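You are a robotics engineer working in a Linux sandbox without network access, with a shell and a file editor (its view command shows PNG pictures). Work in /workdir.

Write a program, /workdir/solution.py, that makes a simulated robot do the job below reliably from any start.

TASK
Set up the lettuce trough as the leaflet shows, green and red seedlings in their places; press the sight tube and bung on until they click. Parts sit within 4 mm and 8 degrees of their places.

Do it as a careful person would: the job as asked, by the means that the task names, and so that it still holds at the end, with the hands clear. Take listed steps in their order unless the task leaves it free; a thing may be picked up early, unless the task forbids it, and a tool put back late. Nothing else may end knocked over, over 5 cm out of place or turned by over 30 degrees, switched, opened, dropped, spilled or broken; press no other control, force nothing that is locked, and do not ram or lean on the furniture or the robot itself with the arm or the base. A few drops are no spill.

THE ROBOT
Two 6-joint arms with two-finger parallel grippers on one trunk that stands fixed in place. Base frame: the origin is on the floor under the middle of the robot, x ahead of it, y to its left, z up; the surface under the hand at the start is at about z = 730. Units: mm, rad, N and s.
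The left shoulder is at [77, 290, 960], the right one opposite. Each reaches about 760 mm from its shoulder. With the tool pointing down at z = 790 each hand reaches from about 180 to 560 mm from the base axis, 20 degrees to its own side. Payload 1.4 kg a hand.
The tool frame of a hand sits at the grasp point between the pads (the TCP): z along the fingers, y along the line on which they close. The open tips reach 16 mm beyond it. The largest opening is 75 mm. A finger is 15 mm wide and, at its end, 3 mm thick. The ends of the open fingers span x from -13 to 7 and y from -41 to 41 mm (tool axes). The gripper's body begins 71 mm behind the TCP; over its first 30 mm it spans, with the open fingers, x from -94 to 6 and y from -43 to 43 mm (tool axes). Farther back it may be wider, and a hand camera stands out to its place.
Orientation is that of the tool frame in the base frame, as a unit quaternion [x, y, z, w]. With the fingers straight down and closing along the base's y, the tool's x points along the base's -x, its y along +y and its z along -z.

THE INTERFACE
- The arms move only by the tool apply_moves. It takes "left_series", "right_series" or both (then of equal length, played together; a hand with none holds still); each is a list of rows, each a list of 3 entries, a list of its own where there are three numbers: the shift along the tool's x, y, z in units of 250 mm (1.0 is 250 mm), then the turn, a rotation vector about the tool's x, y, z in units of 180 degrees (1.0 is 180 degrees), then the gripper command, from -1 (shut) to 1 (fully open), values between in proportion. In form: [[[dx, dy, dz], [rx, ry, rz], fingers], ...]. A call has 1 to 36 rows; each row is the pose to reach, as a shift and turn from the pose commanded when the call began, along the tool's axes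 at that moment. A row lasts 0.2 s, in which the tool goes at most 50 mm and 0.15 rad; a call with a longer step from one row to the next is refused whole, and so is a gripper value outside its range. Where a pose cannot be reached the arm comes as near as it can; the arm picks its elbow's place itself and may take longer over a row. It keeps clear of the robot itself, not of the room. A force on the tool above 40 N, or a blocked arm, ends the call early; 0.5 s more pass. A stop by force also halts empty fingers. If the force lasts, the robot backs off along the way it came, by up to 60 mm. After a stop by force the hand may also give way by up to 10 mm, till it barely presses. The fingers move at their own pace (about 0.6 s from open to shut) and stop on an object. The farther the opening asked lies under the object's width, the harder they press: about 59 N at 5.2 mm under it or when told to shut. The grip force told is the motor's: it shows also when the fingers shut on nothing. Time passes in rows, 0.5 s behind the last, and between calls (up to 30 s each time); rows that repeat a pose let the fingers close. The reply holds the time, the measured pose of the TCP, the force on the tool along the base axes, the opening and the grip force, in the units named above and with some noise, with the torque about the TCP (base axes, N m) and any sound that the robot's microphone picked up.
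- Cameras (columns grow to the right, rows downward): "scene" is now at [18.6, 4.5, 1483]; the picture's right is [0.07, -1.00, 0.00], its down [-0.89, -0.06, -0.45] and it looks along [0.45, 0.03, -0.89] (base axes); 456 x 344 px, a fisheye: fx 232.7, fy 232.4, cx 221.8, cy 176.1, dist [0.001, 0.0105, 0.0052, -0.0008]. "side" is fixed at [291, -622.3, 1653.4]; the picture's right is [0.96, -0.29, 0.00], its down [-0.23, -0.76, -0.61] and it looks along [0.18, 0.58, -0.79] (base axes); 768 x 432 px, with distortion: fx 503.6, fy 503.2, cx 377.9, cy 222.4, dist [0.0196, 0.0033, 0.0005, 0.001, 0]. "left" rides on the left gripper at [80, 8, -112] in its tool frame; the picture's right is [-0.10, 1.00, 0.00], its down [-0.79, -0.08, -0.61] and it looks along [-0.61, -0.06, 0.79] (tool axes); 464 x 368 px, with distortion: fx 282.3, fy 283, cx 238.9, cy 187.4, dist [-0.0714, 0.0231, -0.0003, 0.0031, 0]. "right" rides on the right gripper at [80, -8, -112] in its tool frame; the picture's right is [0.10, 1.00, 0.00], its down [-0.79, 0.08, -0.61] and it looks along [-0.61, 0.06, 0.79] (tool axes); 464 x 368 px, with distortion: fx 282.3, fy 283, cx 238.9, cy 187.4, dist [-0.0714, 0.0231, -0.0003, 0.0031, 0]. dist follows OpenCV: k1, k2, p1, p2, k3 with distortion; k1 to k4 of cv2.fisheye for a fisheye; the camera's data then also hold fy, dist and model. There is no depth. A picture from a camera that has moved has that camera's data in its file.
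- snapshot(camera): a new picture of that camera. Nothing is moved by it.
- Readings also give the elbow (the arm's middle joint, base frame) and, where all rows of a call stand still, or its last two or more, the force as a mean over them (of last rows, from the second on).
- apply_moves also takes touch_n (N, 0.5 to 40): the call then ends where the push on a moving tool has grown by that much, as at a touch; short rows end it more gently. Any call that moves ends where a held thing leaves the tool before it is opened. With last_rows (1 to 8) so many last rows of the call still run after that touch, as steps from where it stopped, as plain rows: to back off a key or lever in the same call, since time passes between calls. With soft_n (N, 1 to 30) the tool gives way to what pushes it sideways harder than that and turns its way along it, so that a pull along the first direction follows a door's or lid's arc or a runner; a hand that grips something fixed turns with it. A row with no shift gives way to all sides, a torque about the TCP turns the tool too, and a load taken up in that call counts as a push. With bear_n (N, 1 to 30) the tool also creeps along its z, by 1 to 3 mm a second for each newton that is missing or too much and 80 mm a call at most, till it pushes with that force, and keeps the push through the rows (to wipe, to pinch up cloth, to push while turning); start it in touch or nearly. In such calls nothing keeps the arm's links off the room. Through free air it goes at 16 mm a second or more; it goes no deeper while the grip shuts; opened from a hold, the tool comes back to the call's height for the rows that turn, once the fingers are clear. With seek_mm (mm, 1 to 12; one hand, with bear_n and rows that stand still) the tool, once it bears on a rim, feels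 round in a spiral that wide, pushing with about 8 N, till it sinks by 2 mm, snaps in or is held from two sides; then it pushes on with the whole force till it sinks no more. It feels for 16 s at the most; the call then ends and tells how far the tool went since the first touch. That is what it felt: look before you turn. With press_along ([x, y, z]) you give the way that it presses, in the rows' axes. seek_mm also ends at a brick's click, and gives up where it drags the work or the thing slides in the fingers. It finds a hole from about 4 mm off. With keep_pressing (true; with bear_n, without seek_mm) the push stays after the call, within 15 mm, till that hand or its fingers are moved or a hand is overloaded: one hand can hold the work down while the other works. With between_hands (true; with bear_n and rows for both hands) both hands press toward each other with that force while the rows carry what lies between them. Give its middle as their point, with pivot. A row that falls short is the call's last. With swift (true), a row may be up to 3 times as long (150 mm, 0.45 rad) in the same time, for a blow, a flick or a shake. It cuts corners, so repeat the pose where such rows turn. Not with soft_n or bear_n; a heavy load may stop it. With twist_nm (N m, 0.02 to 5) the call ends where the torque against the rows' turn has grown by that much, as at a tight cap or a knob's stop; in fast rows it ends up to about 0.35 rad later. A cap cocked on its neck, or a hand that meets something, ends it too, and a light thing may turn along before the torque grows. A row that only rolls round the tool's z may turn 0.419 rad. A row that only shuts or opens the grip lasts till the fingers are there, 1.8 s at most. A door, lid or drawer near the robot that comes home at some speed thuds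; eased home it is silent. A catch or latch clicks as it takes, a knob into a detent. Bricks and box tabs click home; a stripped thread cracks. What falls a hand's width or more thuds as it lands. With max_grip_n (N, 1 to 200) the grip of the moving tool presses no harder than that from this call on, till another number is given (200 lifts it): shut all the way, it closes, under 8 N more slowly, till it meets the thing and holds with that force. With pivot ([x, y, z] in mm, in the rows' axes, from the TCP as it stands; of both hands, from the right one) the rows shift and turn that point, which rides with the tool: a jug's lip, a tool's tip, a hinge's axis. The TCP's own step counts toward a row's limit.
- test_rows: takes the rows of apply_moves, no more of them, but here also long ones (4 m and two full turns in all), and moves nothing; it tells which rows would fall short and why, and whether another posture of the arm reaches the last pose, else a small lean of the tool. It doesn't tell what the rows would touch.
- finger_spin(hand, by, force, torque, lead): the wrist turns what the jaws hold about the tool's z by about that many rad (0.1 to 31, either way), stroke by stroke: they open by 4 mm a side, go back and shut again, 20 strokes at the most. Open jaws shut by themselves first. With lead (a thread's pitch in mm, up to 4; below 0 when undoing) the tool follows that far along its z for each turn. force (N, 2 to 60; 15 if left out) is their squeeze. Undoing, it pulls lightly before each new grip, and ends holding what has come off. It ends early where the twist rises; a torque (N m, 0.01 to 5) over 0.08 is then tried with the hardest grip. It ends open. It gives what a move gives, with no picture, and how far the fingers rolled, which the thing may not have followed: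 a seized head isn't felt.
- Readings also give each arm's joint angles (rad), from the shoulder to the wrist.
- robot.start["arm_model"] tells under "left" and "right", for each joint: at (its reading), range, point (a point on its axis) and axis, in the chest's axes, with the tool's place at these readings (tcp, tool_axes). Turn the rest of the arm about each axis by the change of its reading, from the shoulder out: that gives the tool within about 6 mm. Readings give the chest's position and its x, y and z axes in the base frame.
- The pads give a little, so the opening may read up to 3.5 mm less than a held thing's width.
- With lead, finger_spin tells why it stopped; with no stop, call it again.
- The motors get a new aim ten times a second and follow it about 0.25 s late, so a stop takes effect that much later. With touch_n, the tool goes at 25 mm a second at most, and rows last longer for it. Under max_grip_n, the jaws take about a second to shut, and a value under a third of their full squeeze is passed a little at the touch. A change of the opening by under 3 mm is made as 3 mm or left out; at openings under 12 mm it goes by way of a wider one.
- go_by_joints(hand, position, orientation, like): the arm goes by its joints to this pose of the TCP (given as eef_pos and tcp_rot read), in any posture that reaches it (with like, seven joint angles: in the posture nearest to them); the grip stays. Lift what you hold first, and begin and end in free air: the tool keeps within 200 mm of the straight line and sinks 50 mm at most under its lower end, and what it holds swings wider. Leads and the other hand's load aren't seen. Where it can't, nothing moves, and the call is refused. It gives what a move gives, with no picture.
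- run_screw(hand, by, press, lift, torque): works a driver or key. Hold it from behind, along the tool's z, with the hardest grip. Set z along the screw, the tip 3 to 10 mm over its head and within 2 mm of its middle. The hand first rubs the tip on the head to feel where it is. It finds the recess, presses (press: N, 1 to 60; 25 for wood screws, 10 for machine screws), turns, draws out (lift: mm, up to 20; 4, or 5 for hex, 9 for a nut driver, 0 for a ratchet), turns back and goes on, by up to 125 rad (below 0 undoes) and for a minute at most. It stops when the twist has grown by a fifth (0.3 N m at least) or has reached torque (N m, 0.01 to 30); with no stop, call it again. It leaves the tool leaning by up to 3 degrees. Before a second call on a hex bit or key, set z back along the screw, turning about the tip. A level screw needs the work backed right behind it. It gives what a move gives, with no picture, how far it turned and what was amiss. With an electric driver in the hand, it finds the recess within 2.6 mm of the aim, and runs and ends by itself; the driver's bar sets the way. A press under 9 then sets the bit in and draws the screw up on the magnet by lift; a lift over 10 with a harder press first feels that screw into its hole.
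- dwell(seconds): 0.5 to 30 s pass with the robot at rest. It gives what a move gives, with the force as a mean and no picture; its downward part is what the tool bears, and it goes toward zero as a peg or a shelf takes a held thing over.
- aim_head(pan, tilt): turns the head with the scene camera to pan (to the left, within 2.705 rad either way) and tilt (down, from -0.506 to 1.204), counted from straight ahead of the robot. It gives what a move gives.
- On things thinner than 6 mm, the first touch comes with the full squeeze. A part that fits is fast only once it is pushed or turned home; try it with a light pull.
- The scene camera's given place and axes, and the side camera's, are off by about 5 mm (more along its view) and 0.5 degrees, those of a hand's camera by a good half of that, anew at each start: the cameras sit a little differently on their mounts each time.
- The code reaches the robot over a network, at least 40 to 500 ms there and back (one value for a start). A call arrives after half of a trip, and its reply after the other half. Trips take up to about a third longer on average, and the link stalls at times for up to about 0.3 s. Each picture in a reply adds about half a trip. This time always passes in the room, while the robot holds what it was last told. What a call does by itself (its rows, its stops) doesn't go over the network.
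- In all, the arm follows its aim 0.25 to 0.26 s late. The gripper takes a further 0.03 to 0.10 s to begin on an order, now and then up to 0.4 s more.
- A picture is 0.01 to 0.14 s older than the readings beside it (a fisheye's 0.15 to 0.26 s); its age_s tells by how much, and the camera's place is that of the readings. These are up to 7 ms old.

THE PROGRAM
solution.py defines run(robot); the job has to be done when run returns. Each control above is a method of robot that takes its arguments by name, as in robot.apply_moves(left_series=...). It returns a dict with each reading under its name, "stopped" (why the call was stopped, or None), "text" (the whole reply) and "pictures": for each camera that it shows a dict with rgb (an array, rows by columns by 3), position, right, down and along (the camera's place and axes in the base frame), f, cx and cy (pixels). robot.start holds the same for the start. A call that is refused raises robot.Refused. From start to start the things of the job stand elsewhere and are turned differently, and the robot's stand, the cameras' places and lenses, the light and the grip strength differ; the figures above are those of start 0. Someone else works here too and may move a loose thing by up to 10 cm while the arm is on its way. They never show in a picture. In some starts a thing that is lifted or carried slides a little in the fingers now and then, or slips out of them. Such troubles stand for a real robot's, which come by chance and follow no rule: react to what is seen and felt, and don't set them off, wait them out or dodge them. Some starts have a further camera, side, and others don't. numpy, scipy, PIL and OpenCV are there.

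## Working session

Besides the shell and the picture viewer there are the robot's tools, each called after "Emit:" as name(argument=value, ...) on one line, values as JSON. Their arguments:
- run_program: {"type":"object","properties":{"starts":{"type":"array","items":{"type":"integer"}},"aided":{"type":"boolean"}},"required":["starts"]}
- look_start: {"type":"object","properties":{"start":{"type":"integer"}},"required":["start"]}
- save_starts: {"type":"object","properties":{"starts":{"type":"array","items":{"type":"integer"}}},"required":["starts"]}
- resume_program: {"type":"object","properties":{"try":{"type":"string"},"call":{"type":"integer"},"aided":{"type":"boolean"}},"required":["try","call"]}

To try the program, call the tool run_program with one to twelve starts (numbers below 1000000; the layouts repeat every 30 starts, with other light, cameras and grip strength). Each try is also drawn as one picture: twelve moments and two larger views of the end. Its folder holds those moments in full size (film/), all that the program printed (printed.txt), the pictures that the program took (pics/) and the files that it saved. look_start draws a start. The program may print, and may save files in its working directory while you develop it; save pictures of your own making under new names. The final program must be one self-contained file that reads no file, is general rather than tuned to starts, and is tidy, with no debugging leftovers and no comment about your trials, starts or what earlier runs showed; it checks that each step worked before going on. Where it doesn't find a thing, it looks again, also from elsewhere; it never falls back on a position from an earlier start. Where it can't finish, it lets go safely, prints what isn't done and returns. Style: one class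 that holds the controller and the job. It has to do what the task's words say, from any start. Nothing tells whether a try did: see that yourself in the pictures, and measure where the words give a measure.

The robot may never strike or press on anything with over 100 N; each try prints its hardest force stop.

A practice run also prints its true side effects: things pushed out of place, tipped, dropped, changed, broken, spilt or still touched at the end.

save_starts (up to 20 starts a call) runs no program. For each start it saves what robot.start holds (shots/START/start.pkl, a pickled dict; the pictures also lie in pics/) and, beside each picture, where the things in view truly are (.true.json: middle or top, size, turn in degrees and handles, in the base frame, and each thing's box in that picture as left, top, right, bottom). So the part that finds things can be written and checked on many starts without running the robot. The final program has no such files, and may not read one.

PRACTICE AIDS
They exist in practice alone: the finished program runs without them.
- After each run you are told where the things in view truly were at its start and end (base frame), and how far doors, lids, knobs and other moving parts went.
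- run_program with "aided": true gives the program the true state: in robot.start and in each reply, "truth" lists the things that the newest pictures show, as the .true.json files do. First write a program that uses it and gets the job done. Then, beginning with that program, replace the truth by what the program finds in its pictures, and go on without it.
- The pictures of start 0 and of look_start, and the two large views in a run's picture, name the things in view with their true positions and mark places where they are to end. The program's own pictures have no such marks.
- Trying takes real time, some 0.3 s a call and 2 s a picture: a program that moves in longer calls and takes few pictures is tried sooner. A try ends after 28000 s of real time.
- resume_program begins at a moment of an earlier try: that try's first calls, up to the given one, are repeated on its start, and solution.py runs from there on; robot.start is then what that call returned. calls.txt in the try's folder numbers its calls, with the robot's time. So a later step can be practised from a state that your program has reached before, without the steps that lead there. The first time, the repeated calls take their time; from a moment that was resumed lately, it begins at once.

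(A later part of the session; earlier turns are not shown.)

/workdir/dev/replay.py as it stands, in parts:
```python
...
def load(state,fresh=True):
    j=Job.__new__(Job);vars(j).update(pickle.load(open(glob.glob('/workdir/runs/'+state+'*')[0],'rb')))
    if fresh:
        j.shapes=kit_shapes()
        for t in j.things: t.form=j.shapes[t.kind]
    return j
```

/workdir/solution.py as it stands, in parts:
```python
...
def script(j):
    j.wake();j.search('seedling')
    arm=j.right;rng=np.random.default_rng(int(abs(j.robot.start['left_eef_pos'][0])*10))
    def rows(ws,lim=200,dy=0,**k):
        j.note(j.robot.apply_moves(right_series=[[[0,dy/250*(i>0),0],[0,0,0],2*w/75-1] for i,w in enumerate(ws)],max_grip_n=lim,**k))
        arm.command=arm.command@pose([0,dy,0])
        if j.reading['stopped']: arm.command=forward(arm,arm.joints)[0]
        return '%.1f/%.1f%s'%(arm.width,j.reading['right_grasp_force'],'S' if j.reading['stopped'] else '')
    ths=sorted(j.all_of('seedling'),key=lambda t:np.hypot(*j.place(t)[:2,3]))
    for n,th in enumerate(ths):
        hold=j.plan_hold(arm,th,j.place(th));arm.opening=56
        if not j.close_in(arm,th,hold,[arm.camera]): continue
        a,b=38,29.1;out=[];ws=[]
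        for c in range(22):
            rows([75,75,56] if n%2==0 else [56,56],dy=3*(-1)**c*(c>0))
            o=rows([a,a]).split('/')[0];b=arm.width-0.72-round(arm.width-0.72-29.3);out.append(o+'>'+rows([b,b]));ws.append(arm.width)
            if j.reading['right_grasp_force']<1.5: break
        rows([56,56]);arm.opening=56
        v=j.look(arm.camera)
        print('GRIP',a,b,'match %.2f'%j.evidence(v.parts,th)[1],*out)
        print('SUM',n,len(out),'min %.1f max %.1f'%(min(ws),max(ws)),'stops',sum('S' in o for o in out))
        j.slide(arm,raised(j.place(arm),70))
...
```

```bash
cd /workdir; for s in 5 6 8 9; do echo == $s; grep -E "^GRIP" runs/035_start$s/trace.txt | cut -c1-220; done
```

```text
== 5
GRIP 38 29.28 match 0.91 38.0>30.0/5.6 38.5>30.2/5.5 37.8>30.0/6.8 37.5>30.5/4.8 38.0>30.0/5.6 38.0>30.0/5.9 37.8>30.0/7.4 38.0>30.0/6.5 38.0>30.0/6.6 38.0>30.0/6.7 37.8>30.0/6.7 37.8>30.0/7.3 37.8>30.0/6.4 38.0>30.0/6.0
GRIP 38 29.480000000000004 match 1.00 38.0>30.2/5.9 38.2>30.2/6.0 38.2>30.2/5.9 38.2>30.2/5.8 38.2>30.2/5.8 38.2>30.2/5.8 38.2>30.2/5.3 38.2>30.2/5.5 38.2>30.2/6.3 38.2>30.2/5.9 38.2>30.2/5.6 38.2>30.2/5.8 38.2>30.2/5.9 
GRIP 38 29.78 match 1.00 38.0>30.2/6.6 38.0>30.0/6.9 37.8>30.0/7.0 38.2>30.2/5.5 38.0>30.0/6.6 38.0>30.0/6.4 38.0>30.0/6.9 38.0>30.0/6.8 37.5>30.5/5.4 38.0>30.0/6.2 37.8>30.0/7.7 37.8>30.0/7.5 37.5>30.5/5.4 37.8>30.0/7.2
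GRIP 38 29.28 match 1.00 38.5>30.2/5.5 38.2>30.2/5.9 38.2>30.0/4.9 38.0>30.0/5.6 38.0>30.0/6.0 38.0>30.0/5.8 38.0>30.0/6.3 38.0>30.0/6.0 38.0>30.0/5.7 38.0>30.0/5.2 38.0>30.0/5.8 38.0>30.0/5.8 38.0>30.0/5.8 38.0>30.0/5.0
GRIP 38 29.28 match 1.00 38.0>30.0/5.3 38.0>30.0/5.2 37.5>30.2/4.6 37.8>29.8/6.0 37.5>30.2/4.2 38.0>30.0/5.1 37.8>29.8/5.4 37.5>30.2/3.7 38.0>30.0/5.7 37.8>29.8/6.0 37.8>29.8/6.1 37.8>29.8/6.0 37.5>30.2/4.4 38.0>30.0/5.2
GRIP 38 29.480000000000004 match 0.87 38.0>30.0/6.9 38.0>30.0/6.5 38.0>30.2/6.2 38.2>30.2/5.3 38.2>30.2/5.9 38.2>30.2/5.7 38.2>30.2/5.9 38.2>30.2/5.9 38.2>30.2/5.8 38.2>30.2/5.6 38.2>30.2/5.8 38.2>30.2/5.8 38.2>30.2/5.8 
== 6
GRIP 38 28.880000000000003 match 0.98 37.9>30.1/5.1 37.9>30.0/5.4 37.6>29.8/6.1 37.9>30.0/4.8 37.8>29.8/5.8 37.9>30.0/4.9 37.9>30.0/5.0 37.9>30.0/5.3 37.9>30.0/5.4 37.8>29.8/5.7 37.6>29.8/5.8 37.9>30.0/5.2 37.9>30.0/5.4 
GRIP 38 29.480000000000004 match 1.00 37.9>30.1/5.7 38.1>30.1/5.7 38.1>30.1/5.5 38.2>30.1/5.6 38.2>30.1/4.9 38.2>30.3/5.1 38.2>30.3/5.4 38.2>30.3/4.8 38.2>30.3/5.3 38.2>30.1/5.0 38.2>30.1/4.8 38.2>30.1/5.3 38.2>30.1/4.6 
GRIP 38 28.880000000000003 match 1.00 37.9>30.1/5.3 37.6>29.8/6.1 37.6>29.8/6.2 37.9>30.1/5.1 37.6>29.8/5.8 37.9>30.1/4.9 37.6>29.8/5.7 37.9>30.1/5.2 37.9>30.1/5.3 37.6>29.8/6.0 37.9>30.1/5.4 37.6>29.8/6.0 37.9>30.1/5.5 
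GRIP 38 29.18 match 0.76 37.9>29.8/5.4 37.9>30.0/5.3 37.9>30.0/4.7 37.9>30.0/5.3 38.1>30.1/5.2 38.1>30.1/4.6 38.1>30.0/5.3 37.9>30.0/5.0 37.9>30.0/5.3 37.9>30.0/4.9 37.9>30.0/4.9 37.9>29.8/4.8 37.9>29.8/5.0 37.9>29.8/4.8
GRIP 38 29.18 match 1.00 37.9>29.8/5.2 37.9>30.0/4.8 37.6>29.8/5.0 37.9>29.8/4.6 37.6>29.7/5.2 37.9>29.8/4.7 37.6>29.8/5.5 37.6>29.8/5.2 37.9>29.8/4.3 38.5>30.1/3.9 37.6>29.8/6.0 37.9>29.8/4.7 37.6>29.8/5.6 37.9>29.8/3.9
GRIP 38 29.18 match 1.00 37.8>30.0/5.5 37.9>30.0/4.6 37.9>30.0/5.3 37.9>30.0/5.2 37.9>30.0/4.7 37.9>30.0/5.1 37.9>30.0/4.7 37.9>30.0/4.9 37.9>30.0/5.3 37.9>30.0/4.8 37.9>30.0/4.9 37.9>30.0/5.4 37.9>30.0/5.1 37.9>30.0/5.4
== 8
GRIP 38 28.880000000000003 match 0.94 38.0>30.0/5.8 37.6>30.0/5.8 38.0>30.0/5.5 37.6>29.6/5.7 37.6>29.6/6.4 37.6>29.6/6.3 37.6>29.6/6.8 38.0>30.0/5.6 38.0>30.0/4.6 37.6>29.6/5.9 37.6>29.6/6.6 38.0>30.0/5.2 37.6>29.6/6.0 
GRIP 38 29.28 match 0.57 37.6>29.6/6.0 37.6>30.0/5.6 38.0>30.0/5.5 38.0>30.0/5.4 38.0>30.0/5.5 38.0>30.0/5.5 38.0>30.0/5.2 38.0>30.0/5.6 38.0>30.0/5.8 38.0>30.0/5.6 38.0>30.0/5.1 38.0>30.0/5.7 38.0>30.0/5.2 38.0>30.0/5.0
GRIP 38 28.880000000000003 match 0.98 38.0>30.0/5.5 37.6>29.6/6.6 37.6>29.6/7.3 38.0>30.0/5.1 38.0>30.0/6.0 37.6>30.0/6.3 38.0>30.0/5.0 37.6>30.0/5.8 37.6>29.6/7.0 38.0>30.0/5.7 38.4>30.0/5.1 37.6>30.0/6.6 37.6>30.0/6.6 
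GRIP 38 29.68 match 0.66 37.6>29.3/8.9 38.4>29.6/6.6S 38.4>30.0/4.3 38.4>30.0/4.2 38.0>30.0/4.1 38.0>30.0/5.4 38.0>29.6/5.4 37.6>29.3/9.1 38.4>29.3/0.0S
GRIP 38 29.28 match 1.00 38.0>30.0/5.0 37.6>29.6/5.6 38.0>30.0/5.3 37.6>29.6/5.9 38.0>30.0/5.1 38.0>30.0/4.7 37.6>29.6/6.1 38.0>30.0/5.0 37.6>29.6/5.5 38.0>30.0/4.9 37.6>29.6/5.8 38.0>30.0/5.3 37.6>29.6/6.0 38.0>30.0/5.3
GRIP 38 29.28 match 1.00 38.0>30.0/5.7 38.0>30.0/5.5 38.0>30.0/5.3 38.0>30.0/5.2 38.0>30.0/5.0 38.0>30.0/5.5 38.0>30.0/5.3 38.0>30.0/5.7 38.0>30.0/5.2 38.0>30.0/5.4 38.0>30.0/5.3 38.0>30.0/5.9 38.0>30.0/5.4 38.0>30.0/5.4
== 9
GRIP 38 28.980000000000004 match 0.65 38.1>29.9/5.6 38.1>29.9/6.1 37.7>29.9/6.8 38.1>29.9/5.6 38.4>30.3/5.3 38.1>29.9/5.8 37.7>29.9/6.5 38.1>29.9/5.7 38.1>29.9/5.7 38.1>29.9/5.8 37.7>29.2/0.1S
GRIP 38 28.980000000000004 match 0.79 38.4>30.3/5.0 38.1>28.9/7.6S 37.7>28.6/8.4S 38.4>29.9/1.8S 37.7>28.6/7.3S 37.7>29.2/4.3 38.4>29.9/3.0S 37.7>28.6/8.1S 38.4>29.9/2.5S 37.7>28.6/7.8S 38.4>29.9/2.5S 37.7>28.6/7.5S 38.4
GRIP 38 28.980000000000004 match 0.40 38.1>29.9/5.7 38.1>29.9/5.9 38.4>29.6/8.1S 38.1>29.9/6.4 38.1>29.9/5.6 38.1>29.9/5.9 38.1>29.9/6.0 38.1>29.9/5.8 37.7>29.2/8.9 37.7>28.6/0.0S
GRIP 38 28.980000000000004 match 0.62 37.7>29.2/0.5S
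GRIP 38 29.380000000000003 match 0.95 38.1>29.9/5.0 37.7>29.2/7.5 38.1>29.9/4.9 38.1>29.9/4.6 38.1>29.9/4.7 38.1>29.9/5.0 37.7>28.6/9.1S 38.1>29.6/3.6S 37.7>29.2/4.4 37.7>29.2/3.4 37.7>28.6/8.2S 38.1>29.6/3.0S 38.1>29.6/
GRIP 38 28.980000000000004 match 0.62 37.4>29.2/7.6S 38.1>29.9/4.4 37.7>28.6/0.0S
```

```bash
cd /workdir; cat > /tmp/gw.py <<'E'
import pickle,sys,numpy as np
L=pickle.load(open('/workdir/runs/%s/log.pkl'%sys.argv[1],'rb'));print(L['start']['right_gripper_width']);L=L['log'];t=0;n=0
for name,kw,r in L:
    if name=='apply_moves' and 'right_series' in kw:
        a=(kw['right_series'][-1][2]+1)*37.5
        print('%.2f:%.1f%s'%(a,r['right_gripper_width'],('/%.1f%s(%.1f)  |'%(r['right_grasp_force'],'S'*bool(r['stopped']),r['time']-t)) if a<31 else ''),end=' ')
    elif name=='snapshot': print()
    t=r.get('time',t)
E
python3 /tmp/gw.py 035_start9 | grep . | cut -c1-560; python3 /tmp/gw.py 035_start8 | grep . | cut -c1-400 | sed -n 8,18p
```

```text
75.1
75.00:75.1 
75.00:75.1 
56.00:56.1 
56.00:56.1 
56.00:56.1 38.00:38.1 29.38:29.9/5.6(1.5)  | 56.00:56.1 38.00:38.1 29.38:29.9/6.1(1.3)  | 56.00:55.8 38.00:37.7 28.98:29.9/6.8(1.5)  | 56.00:56.1 38.00:38.1 29.38:29.9/5.6(1.5)  | 56.00:56.4 38.00:38.4 29.68:30.3/5.3(1.5)  | 56.00:56.1 38.00:38.1 29.38:29.9/5.8(1.5)  | 56.00:55.8 38.00:37.7 28.98:29.9/6.5(1.5)  | 56.00:56.1 38.00:38.1 29.38:29.9/5.7(1.5)  | 56.00:56.1 38.00:38.1 29.38:29.9/5.7(1.5)  | 56.00:56.1 38.00:38.1 29.38:29.9/5.8(1.5)  | 56.00:55.8 38.00:37.7 28.98:29.2/0.1S(1.4)  | 56.00:56.4 
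56.00:56.4 56.00:56.4 
56.00:56.4 
56.00:56.4 38.00:38.4 29.68:30.3/5.0(1.5)  | 56.00:56.1 38.00:38.1 29.38:28.9/7.6S(1.2)  | 56.00:55.8 38.00:37.7 28.98:28.6/8.4S(1.4)  | 56.00:56.4 38.00:38.4 29.68:29.9/1.8S(1.4)  | 56.00:55.8 38.00:37.7 28.98:28.6/7.3S(1.2)  | 56.00:55.8 38.00:37.7 28.98:29.2/4.3(1.5)  | 56.00:56.4 38.00:38.4 29.68:29.9/3.0S(1.3)  | 56.00:55.8 38.00:37.7 28.98:28.6/8.1S(1.3)  | 56.00:56.4 38.00:38.4 29.68:29.9/2.5S(1.3)  | 56.00:55.8 38.00:37.7 28.98:28.6/7.8S(1.4)  | 56.00:56.4 38.00:38.4 29.68:29.9/2.5S(1.4)  | 56.00:55.8 38.00:37.7 28.98:28.6/7.5S(1.3)  | 56.00:56.4
56.00:56.4 56.00:56.4 
56.00:56.4 
56.00:56.1 38.00:38.1 29.38:29.9/5.7(1.5)  | 56.00:56.1 38.00:38.1 29.38:29.9/5.9(1.5)  | 56.00:56.4 38.00:38.4 29.68:29.6/8.1S(1.3)  | 56.00:56.1 38.00:38.1 29.38:29.9/6.4(1.3)  | 56.00:56.1 38.00:38.1 29.38:29.9/5.6(1.5)  | 56.00:56.1 38.00:38.1 29.38:29.9/5.9(1.5)  | 56.00:56.1 38.00:38.1 29.38:29.9/6.0(1.5)  | 56.00:56.1 38.00:38.1 29.38:29.9/5.8(1.5)  | 56.00:55.8 38.00:37.7 28.98:29.2/8.9(1.6)  | 56.00:55.8 38.00:37.7 28.98:28.6/0.0S(1.4)  | 56.00:55.8 
56.00:55.8 56.00:55.8 
56.00:55.8 
56.00:55.8 38.00:37.7 28.98:29.2/0.5S(1.4)  | 56.00:56.4 
56.00:56.4 56.00:56.4 
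56.00:56.4 
56.00:56.1 38.00:38.1 29.38:29.9/5.0(1.5)  | 56.00:55.8 38.00:37.7 28.98:29.2/7.5(1.5)  | 56.00:56.1 38.00:38.1 29.38:29.9/4.9(1.5)  | 56.00:56.1 38.00:38.1 29.38:29.9/4.6(1.3)  | 56.00:56.1 38.00:38.1 29.38:29.9/4.7(1.3)  | 56.00:56.1 38.00:38.1 29.38:29.9/5.0(1.3)  | 56.00:55.8 38.00:37.7 28.98:28.6/9.1S(1.2)  | 56.00:56.1 38.00:38.1 29.38:29.6/3.6S(1.4)  | 56.00:55.8 38.00:37.7 28.98:29.2/4.4(1.5)  | 56.00:55.8 38.00:37.7 28.98:29.2/3.4(1.5)  | 56.00:55.8 38.00:37.7 28.98:28.6/8.2S(1.7)  | 56.00:56.1 38.00:38.1 29.38:29.6/3.0S(1.4)  | 56.00:56.1 38.00
56.00:55.4 56.00:55.4 
56.00:55.4 
56.00:55.4 38.00:37.4 29.68:29.2/7.6S(1.3)  | 56.00:56.1 38.00:38.1 29.38:29.9/4.4(1.5)  | 56.00:55.8 38.00:37.7 28.98:28.6/0.0S(1.4)  | 56.00:55.8 
56.00:55.8 
56.00:55.9 38.00:37.6 28.88:29.6/6.0(1.3)  | 56.00:55.9 38.00:37.6 28.88:30.0/5.6(1.3)  | 56.00:55.9 38.00:38.0 29.28:30.0/5.5(1.4)  | 56.00:55.9 38.00:38.0 29.28:30.0/5.4(1.2)  | 56.00:55.9 38.00:38.0 29.28:30.0/5.5(1.1)  | 56.00:55.9 38.00:38.0 29.28:30.0/5.5(1.3)  | 56.00:55.9 38.00:38.0 29.28:30.0/5.2(1.5)  | 56.00:55.9 38.00:38.0 29.28:30.0/5.6(1.2)  | 56.00:55.9 38.00:38.0 29.28:30.0/5.8(1.3
56.00:55.9 56.00:55.9 
56.00:55.9 
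56.00:55.9 38.00:38.0 29.28:30.0/5.5(1.4)  | 56.00:55.5 38.00:37.6 28.88:29.6/6.6(1.3)  | 56.00:55.5 38.00:37.6 28.88:29.6/7.3(1.1)  | 56.00:55.9 38.00:38.0 29.28:30.0/5.1(1.3)  | 56.00:55.9 38.00:38.0 29.28:30.0/6.0(1.3)  | 56.00:55.9 38.00:37.6 28.88:30.0/6.3(1.3)  | 56.00:55.9 38.00:38.0 29.28:30.0/5.0(1.3)  | 56.00:55.9 38.00:37.6 28.88:30.0/5.8(1.4)  | 56.00:55.5 38.00:37.6 28.88:29.6/7.0(1.3
56.00:55.9 56.00:55.9 
56.00:55.9 
56.00:55.9 38.00:37.6 28.88:29.3/8.9(1.3)  | 56.00:56.2 38.00:38.4 29.68:29.6/6.6S(1.1)  | 56.00:56.6 38.00:38.4 29.68:30.0/4.3(1.2)  | 56.00:56.2 38.00:38.4 29.68:30.0/4.2(1.3)  | 56.00:55.9 38.00:38.0 29.28:30.0/4.1(1.3)  | 56.00:55.9 38.00:38.0 29.28:30.0/5.4(1.3)  | 56.00:55.9 38.00:38.0 29.28:29.6/5.4(1.2)  | 56.00:55.9 38.00:37.6 28.88:29.3/9.1(1.3)  | 56.00:56.2 38.00:38.4 29.68:29.3/0.0S(1
56.00:56.2 56.00:56.2 
56.00:56.2 
56.00:55.9 38.00:38.0 29.28:30.0/5.0(1.3)  | 56.00:55.9 38.00:37.6 28.88:29.6/5.6(1.3)  | 56.00:55.9 38.00:38.0 29.28:30.0/5.3(1.5)  | 56.00:55.5 38.00:37.6 28.88:29.6/5.9(1.3)  | 56.00:55.9 38.00:38.0 29.28:30.0/5.1(1.3)  | 56.00:55.9 38.00:38.0 29.28:30.0/4.7(1.3)  | 56.00:55.5 38.00:37.6 28.88:29.6/6.1(1.3)  | 56.00:55.9 38.00:38.0 29.28:30.0/5.0(1.3)  | 56.00:55.9 38.00:37.6 28.88:29.6/5.5(1.3
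56.00:55.9 56.00:55.9 
```

```bash
cd /workdir; python3 - <<'E'
s=open('solution.py').read()
s=s.replace("rows([75,75,56] if n%2==0 else [56,56],dy=3*(-1)**c*(c>0))","rows([75,56,56],dy=3*(-1)**c*(c>0),late=True)")
s=s.replace("def rows(ws,lim=200,dy=0,**k):","def rows(ws,lim=200,dy=0,late=False,**k):").replace("dy/250*(i>0)","dy/250*(i>1)")
s=s.replace("b=arm.width-0.72-round(arm.width-0.72-29.3)","b=(29.1,29.25,29.4)[n%3]").replace("range(22)","range(16)")
open('solution.py','w').write(s)
E
```

```text
(no output)
```

Emit:
run_program(starts=[8,9,10,11,12], aided=true)

```text
start 8: the program ran to its end; ended at 331 s after 209 calls; force stops 0; side effects: trough plant broken; trough plant broken; trough plant broken; trough plant broken; trough plant broken; picture: runs/036_start8/film.png
truly, at the start (base frame, mm): lettuce trough middle [488.0, 30.0, 773.0], turned -90.0 degrees; level float middle [645.0, -205.0, 783.0], turned -90.0 degrees; trough lid middle [662.0, 30.0, 755.0], turned -90.0 degrees; net cup middle [465.0, 265.0, 761.0], turned -90.0 degrees; green lettuce seedling middle [465.0, -280.0, 777.0], turned -90.0 degrees; net cup middle [465.0, 340.0, 761.0], turned -90.0 degrees; red lettuce seedling middle [465.0, -205.0, 777.0], turned -40.0 degrees; net cup middle [465.0, 415.0, 761.0], turned -90.0 degrees; green lettuce seedling middle [545.0, -280.0, 777.0], turned 10.0 degrees; net cup middle [545.0, 265.0, 761.0], turned -90.0 degrees; red lettuce seedling middle [465.0, -355.0, 777.0], turned 60.0 degrees; net cup middle [545.0, 340.0, 761.0], turned -90.0 degrees; green lettuce seedling middle [545.0, -355.0, 777.0], turned 110.0 degrees; net cup middle [545.0, 415.0, 761.0], turned -90.0 degrees; red lettuce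 seedling middle [545.0, -205.0, 777.0], turned 160.0 degrees; sight tube middle [645.0, -280.0, 762.0], turned -90.0 degrees
truly, at the end (base frame, mm): lettuce trough middle [488.0, 30.0, 773.0], turned -90.0 degrees; level float middle [645.0, -205.0, 783.0], turned -90.0 degrees; trough lid middle [662.0, 30.0, 755.0], turned -90.0 degrees; net cup middle [465.0, 265.0, 761.0], turned -90.0 degrees; green lettuce seedling middle [465.0, -280.0, 777.0], turned -90.0 degrees; net cup middle [465.0, 340.0, 761.0], turned -90.0 degrees; red lettuce seedling middle [465.0, -206.0, 777.0], turned -39.0 degrees; net cup middle [465.0, 415.0, 761.0], turned -90.0 degrees; green lettuce seedling middle [545.0, -280.0, 777.0], turned 8.0 degrees; net cup middle [545.0, 265.0, 761.0], turned -90.0 degrees; red lettuce seedling middle [466.0, -356.0, 777.0], turned 61.0 degrees; net cup middle [545.0, 340.0, 761.0], turned -90.0 degrees; green lettuce seedling middle [545.0, -355.0, 777.0], turned 110.0 degrees; net cup middle [545.0, 415.0, 761.0], turned -90.0 degrees; red lettuce seedling middle [545.0, -206.0, 777.0], turned 160.0 degrees; sight tube middle [645.0, -280.0, 762.0], turned -90.0 degrees
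SUM 0 8 min 28.9 max 30.0 stops 1
 SUM 1 4 min 29.3 max 30.0 stops 2
 SUM 2 9 min 29.3 max 30.0 stops 4
 SUM 3 16 min 29.3 max 30.0 stops 1
 SUM 4 15 min 29.3 max 30.0 stops 3
 SUM 5 1 min 29.6 max 29.6 stops 1
 real 331 sim 331 calls 209

start 9: the program ran to its end; ended at 233 s after 123 calls; force stops 0; side effects: trough plant broken; trough plant broken; trough plant broken; trough plant broken; trough plant broken; picture: runs/036_start9/film.png
truly, at the start (base frame, mm): lettuce trough middle [484.0, 30.0, 773.0], turned -90.0 degrees; level float middle [643.0, -204.0, 783.0], turned -90.0 degrees; trough lid middle [658.0, 31.0, 755.0], turned -90.0 degrees; net cup middle [459.0, 265.0, 761.0], turned -90.0 degrees; green lettuce seedling middle [463.0, -280.0, 777.0], turned -90.0 degrees; net cup middle [458.0, 340.0, 761.0], turned -90.0 degrees; red lettuce seedling middle [463.0, -205.0, 777.0], turned -40.0 degrees; net cup middle [458.0, 415.0, 761.0], turned -90.0 degrees; green lettuce seedling middle [543.0, -279.0, 777.0], turned 10.0 degrees; net cup middle [539.0, 265.0, 761.0], turned -90.0 degrees; red lettuce seedling middle [464.0, -355.0, 777.0], turned 60.0 degrees; net cup middle [538.0, 340.0, 761.0], turned -90.0 degrees; green lettuce seedling middle [544.0, -354.0, 777.0], turned 110.0 degrees; net cup middle [538.0, 415.0, 761.0], turned -90.0 degrees; red lettuce seedling middle [543.0, -204.0, 777.0], turned 160.0 degrees; sight tube middle [643.0, -279.0, 762.0], turned -90.0 degrees
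truly, at the end (base frame, mm): lettuce trough middle [484.0, 30.0, 773.0], turned -90.0 degrees; level float middle [643.0, -204.0, 783.0], turned -90.0 degrees; trough lid middle [658.0, 31.0, 755.0], turned -90.0 degrees; net cup middle [459.0, 265.0, 761.0], turned -90.0 degrees; green lettuce seedling middle [464.0, -280.0, 777.0], turned -90.0 degrees; net cup middle [458.0, 340.0, 761.0], turned -90.0 degrees; red lettuce seedling middle [463.0, -205.0, 777.0], turned -39.0 degrees; net cup middle [458.0, 415.0, 761.0], turned -90.0 degrees; green lettuce seedling middle [544.0, -279.0, 777.0], turned 8.0 degrees; net cup middle [539.0, 265.0, 761.0], turned -90.0 degrees; red lettuce seedling middle [464.0, -355.0, 777.0], turned 61.0 degrees; net cup middle [538.0, 340.0, 761.0], turned -90.0 degrees; green lettuce seedling middle [544.0, -355.0, 777.0], turned 110.0 degrees; net cup middle [538.0, 415.0, 761.0], turned -90.0 degrees; red lettuce seedling middle [543.0, -206.0, 777.0], turned 160.0 degrees; sight tube middle [643.0, -279.0, 762.0], turned -90.0 degrees
SUM 0 2 min 26.5 max 28.9 stops 1
 SUM 1 2 min 29.2 max 29.9 stops 1
 SUM 2 1 min 29.2 max 29.2 stops 1
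 SUM 3 1 min 28.6 max 28.6 stops 1
 SUM 4 16 min 28.6 max 29.6 stops 7
 SUM 5 1 min 29.9 max 29.9 stops 1
 real 224 sim 233 calls 123

start 10: the program ran to its end; ended at 332 s after 216 calls; force stops 0; side effects: trough plant broken; trough plant broken; trough plant broken; trough plant broken; picture: runs/036_start10/film.png
truly, at the start (base frame, mm): lettuce trough middle [473.0, 32.0, 773.0], turned -90.0 degrees; level float middle [631.0, -203.0, 783.0], turned -90.0 degrees; trough lid middle [647.0, 32.0, 755.0], turned -90.0 degrees; net cup middle [450.0, 267.0, 761.0], turned -90.0 degrees; green lettuce seedling middle [451.0, -278.0, 777.0], turned -90.0 degrees; net cup middle [450.0, 342.0, 761.0], turned -90.0 degrees; red lettuce seedling middle [451.0, -203.0, 777.0], turned -40.0 degrees; net cup middle [450.0, 417.0, 761.0], turned -90.0 degrees; green lettuce seedling middle [531.0, -278.0, 777.0], turned 10.0 degrees; net cup middle [530.0, 267.0, 761.0], turned -90.0 degrees; red lettuce seedling middle [451.0, -353.0, 777.0], turned 60.0 degrees; net cup middle [530.0, 342.0, 761.0], turned -90.0 degrees; green lettuce seedling middle [531.0, -353.0, 777.0], turned 110.0 degrees; net cup middle [530.0, 417.0, 761.0], turned -90.0 degrees; red lettuce seedling middle [531.0, -203.0, 777.0], turned 160.0 degrees; sight tube middle [631.0, -278.0, 762.0], turned -90.0 degrees
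truly, at the end (base frame, mm): lettuce trough middle [473.0, 32.0, 773.0], turned -90.0 degrees; level float middle [631.0, -203.0, 783.0], turned -90.0 degrees; trough lid middle [647.0, 32.0, 755.0], turned -90.0 degrees; net cup middle [450.0, 267.0, 761.0], turned -90.0 degrees; green lettuce seedling middle [451.0, -280.0, 777.0], turned -91.0 degrees; net cup middle [450.0, 342.0, 761.0], turned -90.0 degrees; red lettuce seedling middle [451.0, -204.0, 777.0], turned -40.0 degrees; net cup middle [450.0, 417.0, 761.0], turned -90.0 degrees; green lettuce seedling middle [531.0, -278.0, 777.0], turned 10.0 degrees; net cup middle [530.0, 267.0, 761.0], turned -90.0 degrees; red lettuce seedling middle [451.0, -354.0, 777.0], turned 61.0 degrees; net cup middle [530.0, 342.0, 761.0], turned -90.0 degrees; green lettuce seedling middle [531.0, -352.0, 777.0], turned 110.0 degrees; net cup middle [530.0, 417.0, 761.0], turned -90.0 degrees; red lettuce seedling middle [531.0, -203.0, 777.0], turned 160.0 degrees; sight tube middle [631.0, -278.0, 762.0], turned -90.0 degrees
SUM 0 13 min 29.1 max 30.0 stops 1
 SUM 1 16 min 29.4 max 30.0 stops 0
 SUM 2 3 min 28.5 max 30.0 stops 1
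 SUM 3 16 min 29.4 max 30.0 stops 0
 SUM 4 2 min 29.4 max 30.0 stops 1
 SUM 5 4 min 29.7 max 30.0 stops 1
 real 332 sim 332 calls 216

start 11: the program ran to its end; ended at 377 s after 243 calls; force stops 0; side effects: trough plant broken; trough plant broken; trough plant broken; picture: runs/036_start11/film.png
truly, at the start (base frame, mm): lettuce trough middle [476.0, 36.0, 773.0], turned -92.0 degrees; level float middle [627.0, -204.0, 783.0], turned -92.0 degrees; trough lid middle [650.0, 31.0, 755.0], turned -92.0 degrees; net cup middle [460.0, 271.0, 761.0], turned -92.0 degrees; green lettuce seedling middle [445.0, -274.0, 777.0], turned -92.0 degrees; net cup middle [462.0, 346.0, 761.0], turned -92.0 degrees; red lettuce seedling middle [447.0, -199.0, 777.0], turned -42.0 degrees; net cup middle [464.0, 421.0, 761.0], turned -92.0 degrees; green lettuce seedling middle [525.0, -276.0, 777.0], turned 8.0 degrees; net cup middle [540.0, 269.0, 761.0], turned -92.0 degrees; red lettuce seedling middle [443.0, -349.0, 777.0], turned 58.0 degrees; net cup middle [542.0, 344.0, 761.0], turned -92.0 degrees; green lettuce seedling middle [523.0, -351.0, 777.0], turned 108.0 degrees; net cup middle [544.0, 419.0, 761.0], turned -92.0 degrees; red lettuce seedling middle [527.0, -201.0, 777.0], turned 158.0 degrees; sight tube middle [625.0, -279.0, 762.0], turned -92.0 degrees
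truly, at the end (base frame, mm): lettuce trough middle [476.0, 36.0, 773.0], turned -92.0 degrees; level float middle [627.0, -204.0, 783.0], turned -92.0 degrees; trough lid middle [650.0, 31.0, 755.0], turned -92.0 degrees; net cup middle [460.0, 271.0, 761.0], turned -92.0 degrees; green lettuce seedling middle [445.0, -273.0, 777.0], turned -92.0 degrees; net cup middle [462.0, 346.0, 761.0], turned -92.0 degrees; red lettuce seedling middle [447.0, -199.0, 777.0], turned -40.0 degrees; net cup middle [464.0, 421.0, 761.0], turned -92.0 degrees; green lettuce seedling middle [525.0, -276.0, 777.0], turned 8.0 degrees; net cup middle [540.0, 269.0, 761.0], turned -92.0 degrees; red lettuce seedling middle [443.0, -348.0, 777.0], turned 59.0 degrees; net cup middle [542.0, 344.0, 761.0], turned -92.0 degrees; green lettuce seedling middle [523.0, -350.0, 777.0], turned 108.0 degrees; net cup middle [544.0, 419.0, 761.0], turned -92.0 degrees; red lettuce seedling middle [527.0, -202.0, 777.0], turned 158.0 degrees; sight tube middle [625.0, -279.0, 762.0], turned -92.0 degrees
SUM 0 16 min 29.2 max 30.0 stops 1
 SUM 1 9 min 29.2 max 30.0 stops 3
 SUM 2 4 min 29.5 max 30.0 stops 2
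 SUM 3 16 min 29.5 max 30.2 stops 0
 SUM 4 16 min 29.4 max 30.0 stops 0
 SUM 5 2 min 29.8 max 30.0 stops 1
 real 375 sim 377 calls 243

start 12: the program ran to its end; ended at 297 s after 174 calls; force stops 0; side effects: trough plant broken; trough plant broken; trough plant broken; trough plant broken; trough plant broken; picture: runs/036_start12/film.png
truly, at the start (base frame, mm): lettuce trough middle [484.0, 43.0, 773.0], turned -90.0 degrees; level float middle [642.0, -191.0, 783.0], turned -90.0 degrees; trough lid middle [658.0, 44.0, 755.0], turned -90.0 degrees; net cup middle [459.0, 278.0, 761.0], turned -90.0 degrees; green lettuce seedling middle [463.0, -267.0, 777.0], turned -90.0 degrees; net cup middle [459.0, 353.0, 761.0], turned -90.0 degrees; red lettuce seedling middle [462.0, -192.0, 777.0], turned -40.0 degrees; net cup middle [458.0, 428.0, 761.0], turned -90.0 degrees; green lettuce seedling middle [543.0, -267.0, 777.0], turned 10.0 degrees; net cup middle [539.0, 278.0, 761.0], turned -90.0 degrees; red lettuce seedling middle [463.0, -342.0, 777.0], turned 60.0 degrees; net cup middle [539.0, 353.0, 761.0], turned -90.0 degrees; green lettuce seedling middle [543.0, -342.0, 777.0], turned 110.0 degrees; net cup middle [538.0, 428.0, 761.0], turned -90.0 degrees; red lettuce seedling middle [542.0, -192.0, 777.0], turned 160.0 degrees; sight tube middle [643.0, -266.0, 762.0], turned -90.0 degrees
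truly, at the end (base frame, mm): lettuce trough middle [484.0, 43.0, 773.0], turned -90.0 degrees; level float middle [642.0, -191.0, 783.0], turned -90.0 degrees; trough lid middle [658.0, 44.0, 755.0], turned -90.0 degrees; net cup middle [459.0, 278.0, 761.0], turned -90.0 degrees; green lettuce seedling middle [463.0, -266.0, 777.0], turned -90.0 degrees; net cup middle [459.0, 353.0, 761.0], turned -90.0 degrees; red lettuce seedling middle [463.0, -193.0, 777.0], turned -39.0 degrees; net cup middle [458.0, 428.0, 761.0], turned -90.0 degrees; green lettuce seedling middle [543.0, -267.0, 777.0], turned 9.0 degrees; net cup middle [539.0, 278.0, 761.0], turned -90.0 degrees; red lettuce seedling middle [464.0, -343.0, 777.0], turned 62.0 degrees; net cup middle [539.0, 353.0, 761.0], turned -90.0 degrees; green lettuce seedling middle [543.0, -342.0, 777.0], turned 110.0 degrees; net cup middle [538.0, 428.0, 761.0], turned -90.0 degrees; red lettuce seedling middle [542.0, -193.0, 777.0], turned 159.0 degrees; sight tube middle [643.0, -266.0, 762.0], turned -90.0 degrees
SUM 0 7 min 29.6 max 30.0 stops 1
 SUM 1 2 min 29.2 max 30.0 stops 1
 SUM 2 5 min 29.2 max 30.4 stops 2
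 SUM 3 16 min 29.2 max 30.0 stops 1
 SUM 4 6 min 29.2 max 30.0 stops 1
 SUM 5 4 min 29.6 max 30.0 stops 2
 real 300 sim 297 calls 174
```

```bash
cd /workdir; for s in 8 9 10 11 12; do echo == $s; grep -E "^GRIP" runs/036_start$s/trace.txt | cut -c1-260; done
```

```text
== 8
GRIP 38 29.1 match 0.42 38.0>30.0/5.7 37.6>29.6/6.2 38.0>30.0/5.8 37.6>29.6/6.5 38.4>29.3/7.7 38.0>30.0/4.8 38.0>30.0/4.8 37.6>28.9/0.1S
GRIP 38 29.25 match 0.61 38.0>30.0/5.7 37.6>29.3/7.1S 38.0>30.0/4.6 37.6>29.3/0.1S
GRIP 38 29.4 match 0.68 38.0>30.0/5.1 37.6>29.3/8.4S 38.0>30.0/5.4 37.6>29.6/6.7S 38.0>30.0/5.4 38.4>29.6/6.8S 38.0>30.0/5.7 38.0>30.0/5.9 37.6>29.6/0.1S
GRIP 38 29.1 match 1.00 38.0>30.0/4.6 38.0>30.0/5.2 37.6>29.6/5.9 37.6>29.3/8.2 37.6>29.6/5.2 37.6>29.6/6.2 38.0>30.0/4.3 38.0>30.0/5.0 38.0>30.0/5.2 38.0>30.0/4.3 37.6>29.6/5.8 38.0>30.0/4.6 38.0>30.0/5.0 37.6>29.3/8.5S 38.0>29.6/5.2 38.0>29.6/5.3
GRIP 38 29.25 match 0.69 37.6>29.6/5.1 37.6>29.3/7.4S 37.6>29.6/6.9 38.0>30.0/4.7 37.6>29.6/5.5 37.6>29.3/6.6 38.0>30.0/4.9 38.0>30.0/5.2 38.0>30.0/4.8 38.0>30.0/4.4 38.0>30.0/4.9 38.0>30.0/4.7 38.4>29.3/7.2S 38.0>29.6/4.4 38.4>29.6/0.0S
GRIP 38 29.4 match 0.47 37.6>29.6/0.0S
== 9
GRIP 38 29.1 match 0.67 38.1>26.5/8.0S 37.7>28.9/0.1
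GRIP 38 29.25 match 0.62 37.7>29.9/5.4 38.1>29.2/0.0S
GRIP 38 29.4 match 0.23 38.1>29.2/0.0S
GRIP 38 29.1 match 0.70 38.1>28.6/0.0S
GRIP 38 29.25 match 0.85 37.7>29.2/6.9S 37.7>28.6/8.2S 37.7>29.6/4.2 37.7>28.9/7.1S 38.1>29.6/3.7 37.7>28.9/7.0S 38.1>29.6/3.5 38.1>29.6/4.1 37.7>29.6/4.1 38.1>28.9/7.3S 37.7>29.6/5.1 37.7>28.9/8.1S 38.1>29.6/3.9 37.7>29.6/3.8 37.7>28.9/7.6S 38.1>29.6/4.4
GRIP 38 29.4 match 0.62 37.7>29.9/0.1S
== 10
GRIP 38 29.1 match 0.69 38.1>30.0/6.3 37.8>30.0/6.7 37.8>30.0/6.1 38.1>30.0/5.9 37.8>30.0/6.4 38.1>30.0/5.6 37.5>29.4/8.3 38.1>30.0/5.5 38.1>30.0/5.2 37.5>29.4/8.2 37.8>30.0/5.7 38.1>30.0/5.8 37.5>29.1/0.1S
GRIP 38 29.25 match 1.00 38.1>30.0/5.7 38.1>30.0/4.7 37.8>30.0/6.6 38.1>30.0/6.0 38.1>30.0/5.2 38.1>30.0/6.0 38.1>30.0/6.0 37.8>30.0/5.9 38.1>30.0/5.6 37.8>29.7/7.8 38.1>30.0/5.5 38.1>30.0/5.6 38.1>30.0/5.0 37.8>29.4/9.0 37.8>30.0/5.8 38.1>30.0/5.3
GRIP 38 29.4 match 0.68 38.1>30.0/5.5 37.8>28.5/5.2S 37.8>30.0/0.1
GRIP 38 29.1 match 1.00 37.8>30.0/6.3 37.5>29.7/6.8 38.1>30.0/5.0 37.5>29.7/5.7 38.1>30.0/5.2 38.1>30.0/5.3 38.1>30.0/5.4 37.5>29.7/6.4 38.1>30.0/5.0 37.5>29.7/5.8 38.1>30.0/5.9 38.1>30.0/5.2 38.1>30.0/5.0 38.4>29.4/8.4 38.1>30.0/5.3 37.8>30.0/5.7
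GRIP 38 29.25 match 0.36 37.8>30.0/5.5 37.5>29.4/0.0S
GRIP 38 29.4 match 0.70 38.1>30.0/5.2 38.1>30.0/5.7 38.1>30.0/6.0 37.8>29.7/0.1S
== 11
GRIP 38 29.1 match 0.91 38.0>30.0/4.9 38.0>30.0/5.4 38.0>30.0/5.2 38.0>30.0/4.8 37.6>29.8/6.4 38.0>30.0/5.1 37.6>29.8/6.4 38.0>30.0/5.7 38.0>30.0/4.7 38.0>30.0/5.2 38.0>30.0/5.7 38.0>30.0/5.0 37.6>29.5/6.6 38.0>30.0/5.0 37.6>29.2/7.3S 38.0>29.9/4.9
GRIP 38 29.25 match 0.64 38.0>30.0/5.7 37.6>29.2/7.6S 38.0>29.9/4.4 38.0>29.9/4.9 37.7>29.6/6.2 38.0>29.9/4.7 37.7>29.2/7.2S 37.8>29.6/5.0 37.4>29.2/0.1S
GRIP 38 29.4 match 0.67 38.0>30.0/5.7 37.8>29.5/8.6S 38.0>30.0/5.0 38.5>29.6/0.0S
GRIP 38 29.1 match 1.00 37.7>29.9/5.9 37.7>29.9/6.1 37.7>29.9/7.0 38.0>30.2/5.4 37.7>29.9/6.5 38.0>30.2/5.5 38.0>30.2/5.5 38.0>30.2/5.3 38.0>30.0/6.5 38.1>30.2/5.2 37.7>29.9/6.6 38.0>30.2/5.0 37.6>29.5/8.4 38.0>30.0/5.7 37.8>29.9/6.1 37.7>29.9/6.3
GRIP 38 29.25 match 1.00 38.0>29.9/5.5 38.0>30.0/5.3 38.5>29.6/7.5 38.0>30.0/5.4 37.6>29.4/8.2 38.0>30.0/5.1 37.8>29.9/5.3 37.6>29.5/9.0 38.0>30.0/5.5 37.8>29.9/6.2 38.0>30.0/5.6 37.7>29.5/8.1 37.7>29.4/8.2 38.0>30.0/5.8 38.0>30.0/4.9 38.0>30.0/5.5
GRIP 38 29.4 match 0.69 38.0>30.0/5.6 38.5>29.8/0.0S
== 12
GRIP 38 29.1 match 0.67 37.8>30.0/5.2 37.8>30.0/5.3 37.8>30.0/5.9 37.8>30.0/5.6 37.8>30.0/5.9 37.8>30.0/5.1 37.4>29.6/0.0S
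GRIP 38 29.25 match 0.65 37.8>30.0/5.2 37.4>29.2/0.0S
GRIP 38 29.4 match 0.74 37.8>30.0/5.9 37.8>30.0/5.5 37.4>30.4/4.5 37.8>29.2/7.9S 37.8>29.2/0.1S
GRIP 38 29.1 match 0.96 37.8>30.0/5.4 37.8>30.0/4.7 37.8>30.0/5.3 37.8>29.6/5.2 37.8>30.0/5.0 37.8>30.0/4.6 37.8>30.0/4.4 37.8>30.0/4.9 37.8>30.0/4.5 37.8>30.0/5.5 37.8>30.0/5.4 37.8>30.0/4.8 37.8>30.0/4.7 37.4>29.2/8.5S 37.8>29.6/4.9 37.8>30.0/5.0
GRIP 38 29.25 match 0.70 37.8>30.0/5.3 37.8>30.0/4.4 37.8>30.0/4.4 37.8>30.0/5.0 37.8>30.0/4.6 37.4>29.2/0.1S
GRIP 38 29.4 match 0.65 37.8>30.0/5.4 37.8>29.6/7.1S 37.8>30.0/5.3 37.4>29.6/0.1S
```

```bash
cd /workdir; cp solution.py dev/x_grip.py; cat > solution.py <<'E'
import numpy as np
def run(robot):
    f=open('trace.txt','w')
    def g(w,lim=200,n=1):
        t=g.t;r=robot.apply_moves(right_series=[[[0,0,0],[0,0,0],2*w/75-1]]*n,max_grip_n=lim);g.t=r['time'];g.d=g.t-t
        return r['right_gripper_width']
    g.t=0
    o=[]
    for a in np.arange(28.9,30.15,0.1): x=g(75,n=2);y=g(38,n=2);o.append('%.1f:%.1f>%.1f>%.1f'%(a,x,y,g(a,n=2)))
    print('stair',*o,file=f);o=[]
    for d in np.arange(0.5,3.8,0.3): x=g(75,n=2);y=g(38,n=2);o.append('%.1f:%.1f>%.1f>%.1f'%(d,y,g(38-d,n=2),g(38-d,n=2)))
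    print('small',*o,file=f);o=[]
    for a in np.arange(28.9,30.15,0.2): x=g(75,n=2);y=g(38,n=2);o.append('%.1f:%.1f>%.1f(%.1f)'%(a,y,g(a,4,n=2),g.d))
    print('slow',*o,file=f);o=[]
    for a in np.arange(37,39,0.2): x=g(75,n=2);o.append('%.1f:%.1f'%(a,g(a,n=2)))
    print('direct',*o,file=f);o=[]
    for a in np.arange(37,39,0.2): x=g(0,n=2);o.append('%.1f:%.1f>%.1f'%(a,x,g(a,n=2)))
    print('fromshut',*o,file=f);o=[]
E
```

```text
(no output)
```

Emit:
run_program(starts=[9,11], aided=true)

```text
start 9: the program ran to its end; ended at 216 s after 144 calls; force stops 0; side effects: none; picture: runs/037_start9/film.png
truly, at the start (base frame, mm): lettuce trough middle [484.0, 30.0, 773.0], turned -90.0 degrees; level float middle [643.0, -204.0, 783.0], turned -90.0 degrees; trough lid middle [658.0, 31.0, 755.0], turned -90.0 degrees; net cup middle [459.0, 265.0, 761.0], turned -90.0 degrees; green lettuce seedling middle [463.0, -280.0, 777.0], turned -90.0 degrees; net cup middle [458.0, 340.0, 761.0], turned -90.0 degrees; red lettuce seedling middle [463.0, -205.0, 777.0], turned -40.0 degrees; net cup middle [458.0, 415.0, 761.0], turned -90.0 degrees; green lettuce seedling middle [543.0, -279.0, 777.0], turned 10.0 degrees; net cup middle [539.0, 265.0, 761.0], turned -90.0 degrees; red lettuce seedling middle [464.0, -355.0, 777.0], turned 60.0 degrees; net cup middle [538.0, 340.0, 761.0], turned -90.0 degrees; green lettuce seedling middle [544.0, -354.0, 777.0], turned 110.0 degrees; net cup middle [538.0, 415.0, 761.0], turned -90.0 degrees; red lettuce seedling middle [543.0, -204.0, 777.0], turned 160.0 degrees; sight tube middle [643.0, -279.0, 762.0], turned -90.0 degrees
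truly, at the end (base frame, mm): lettuce trough middle [484.0, 30.0, 773.0], turned -90.0 degrees; level float middle [643.0, -204.0, 783.0], turned -90.0 degrees; trough lid middle [658.0, 31.0, 755.0], turned -90.0 degrees; net cup middle [459.0, 265.0, 761.0], turned -90.0 degrees; green lettuce seedling middle [463.0, -280.0, 777.0], turned -90.0 degrees; net cup middle [458.0, 340.0, 761.0], turned -90.0 degrees; red lettuce seedling middle [463.0, -205.0, 777.0], turned -40.0 degrees; net cup middle [458.0, 415.0, 761.0], turned -90.0 degrees; green lettuce seedling middle [543.0, -279.0, 777.0], turned 10.0 degrees; net cup middle [539.0, 265.0, 761.0], turned -90.0 degrees; red lettuce seedling middle [464.0, -355.0, 777.0], turned 60.0 degrees; net cup middle [538.0, 340.0, 761.0], turned -90.0 degrees; green lettuce seedling middle [544.0, -354.0, 777.0], turned 110.0 degrees; net cup middle [538.0, 415.0, 761.0], turned -90.0 degrees; red lettuce seedling middle [543.0, -204.0, 777.0], turned 160.0 degrees; sight tube middle [643.0, -279.0, 762.0], turned -90.0 degrees

start 11: the program ran to its end; ended at 183 s after 144 calls; force stops 0; side effects: none; picture: runs/037_start11/film.png
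truly, at the start (base frame, mm): lettuce trough middle [476.0, 36.0, 773.0], turned -92.0 degrees; level float middle [627.0, -204.0, 783.0], turned -92.0 degrees; trough lid middle [650.0, 31.0, 755.0], turned -92.0 degrees; net cup middle [460.0, 271.0, 761.0], turned -92.0 degrees; green lettuce seedling middle [445.0, -274.0, 777.0], turned -92.0 degrees; net cup middle [462.0, 346.0, 761.0], turned -92.0 degrees; red lettuce seedling middle [447.0, -199.0, 777.0], turned -42.0 degrees; net cup middle [464.0, 421.0, 761.0], turned -92.0 degrees; green lettuce seedling middle [525.0, -276.0, 777.0], turned 8.0 degrees; net cup middle [540.0, 269.0, 761.0], turned -92.0 degrees; red lettuce seedling middle [443.0, -349.0, 777.0], turned 58.0 degrees; net cup middle [542.0, 344.0, 761.0], turned -92.0 degrees; green lettuce seedling middle [523.0, -351.0, 777.0], turned 108.0 degrees; net cup middle [544.0, 419.0, 761.0], turned -92.0 degrees; red lettuce seedling middle [527.0, -201.0, 777.0], turned 158.0 degrees; sight tube middle [625.0, -279.0, 762.0], turned -92.0 degrees
truly, at the end (base frame, mm): lettuce trough middle [476.0, 36.0, 773.0], turned -92.0 degrees; level float middle [627.0, -204.0, 783.0], turned -92.0 degrees; trough lid middle [650.0, 31.0, 755.0], turned -92.0 degrees; net cup middle [460.0, 271.0, 761.0], turned -92.0 degrees; green lettuce seedling middle [445.0, -274.0, 777.0], turned -92.0 degrees; net cup middle [462.0, 346.0, 761.0], turned -92.0 degrees; red lettuce seedling middle [447.0, -199.0, 777.0], turned -42.0 degrees; net cup middle [464.0, 421.0, 761.0], turned -92.0 degrees; green lettuce seedling middle [525.0, -276.0, 777.0], turned 8.0 degrees; net cup middle [540.0, 269.0, 761.0], turned -92.0 degrees; red lettuce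 seedling middle [443.0, -349.0, 777.0], turned 58.0 degrees; net cup middle [542.0, 344.0, 761.0], turned -92.0 degrees; green lettuce seedling middle [523.0, -351.0, 777.0], turned 108.0 degrees; net cup middle [544.0, 419.0, 761.0], turned -92.0 degrees; red lettuce seedling middle [527.0, -201.0, 777.0], turned 158.0 degrees; sight tube middle [625.0, -279.0, 762.0], turned -92.0 degrees
```

```bash
cd /workdir; cat runs/037_start9/trace.txt runs/037_start11/trace.txt
```

```text
stair 28.9:75.1>38.1>28.9 29.0:74.5>37.7>28.6 29.1:75.1>38.1>28.9 29.2:74.5>37.7>29.6 29.3:75.1>38.1>28.9 29.4:75.1>38.1>28.9 29.5:74.5>37.4>29.6 29.6:75.1>38.1>29.9 29.7:74.5>38.4>29.2 29.8:74.8>37.7>29.6 29.9:75.1>38.1>29.9 30.0:75.1>38.1>29.9 30.1:75.1>38.1>29.9
small 0.5:37.7>37.7>37.7 0.8:37.7>37.7>37.7 1.1:37.7>37.7>37.7 1.4:37.7>37.7>37.7 1.7:37.7>37.7>37.7 2.0:37.7>34.7>34.7 2.3:37.7>34.7>34.7 2.6:37.7>34.7>34.7 2.9:37.7>34.7>34.7 3.2:37.7>34.7>34.7 3.5:37.7>34.7>34.7
slow 28.9:37.7>27.9(1.7) 29.1:37.7>27.5(1.7) 29.3:38.1>27.9(1.7) 29.5:38.1>27.9(1.6) 29.7:38.1>29.2(1.5) 29.9:38.1>30.9(1.7) 30.1:38.1>30.9(1.5)
direct 37.0:37.1 37.2:37.1 37.4:37.1 37.6:38.1 37.8:38.1 38.0:38.1 38.2:38.1 38.4:38.1 38.6:39.1 38.8:39.1
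fromshut 37.0:0.0>37.1 37.2:0.0>37.1 37.4:0.0>37.1 37.6:0.0>38.1 37.8:0.0>38.1 38.0:0.0>38.1 38.2:0.0>38.1 38.4:0.0>38.1 38.6:0.0>39.1 38.8:0.0>39.1
stair 28.9:75.0>38.0>29.0 29.0:74.8>37.8>28.9 29.1:75.0>38.0>29.0 29.2:74.8>37.8>28.9 29.3:74.6>37.6>29.6 29.4:75.0>38.0>29.0 29.5:75.0>38.0>29.0 29.6:74.6>37.6>29.6 29.7:75.0>38.0>30.0 29.8:74.8>37.8>29.8 29.9:75.0>38.0>30.0 30.0:75.0>38.0>30.0 30.1:75.0>38.0>30.0
small 0.5:37.8>37.8>37.8 0.8:37.8>37.8>37.8 1.1:37.8>37.8>37.8 1.4:37.8>37.8>37.8 1.7:37.8>37.8>37.8 2.0:37.8>37.8>37.8 2.3:37.8>34.8>34.8 2.6:37.8>34.8>34.8 2.9:37.8>34.8>34.8 3.2:37.8>34.8>34.8 3.5:37.8>34.8>34.8
slow 28.9:37.8>29.1(1.3) 29.1:37.7>27.7(1.4) 29.3:37.7>28.7(1.8) 29.5:38.0>27.9(1.5) 29.7:37.6>30.6(1.3) 29.9:38.0>30.9(1.4) 30.1:38.0>30.9(1.3)
direct 37.0:37.1 37.2:37.1 37.4:37.1 37.6:38.0 37.8:38.0 38.0:38.0 38.2:38.0 38.4:38.0 38.6:39.0 38.8:39.0
fromshut 37.0:0.0>37.1 37.2:0.0>37.1 37.4:0.0>37.1 37.6:0.0>38.0 37.8:0.0>38.0 38.0:0.0>38.0 38.2:0.0>38.0 38.4:0.0>38.0 38.6:0.0>39.0 38.8:0.0>39.0
```

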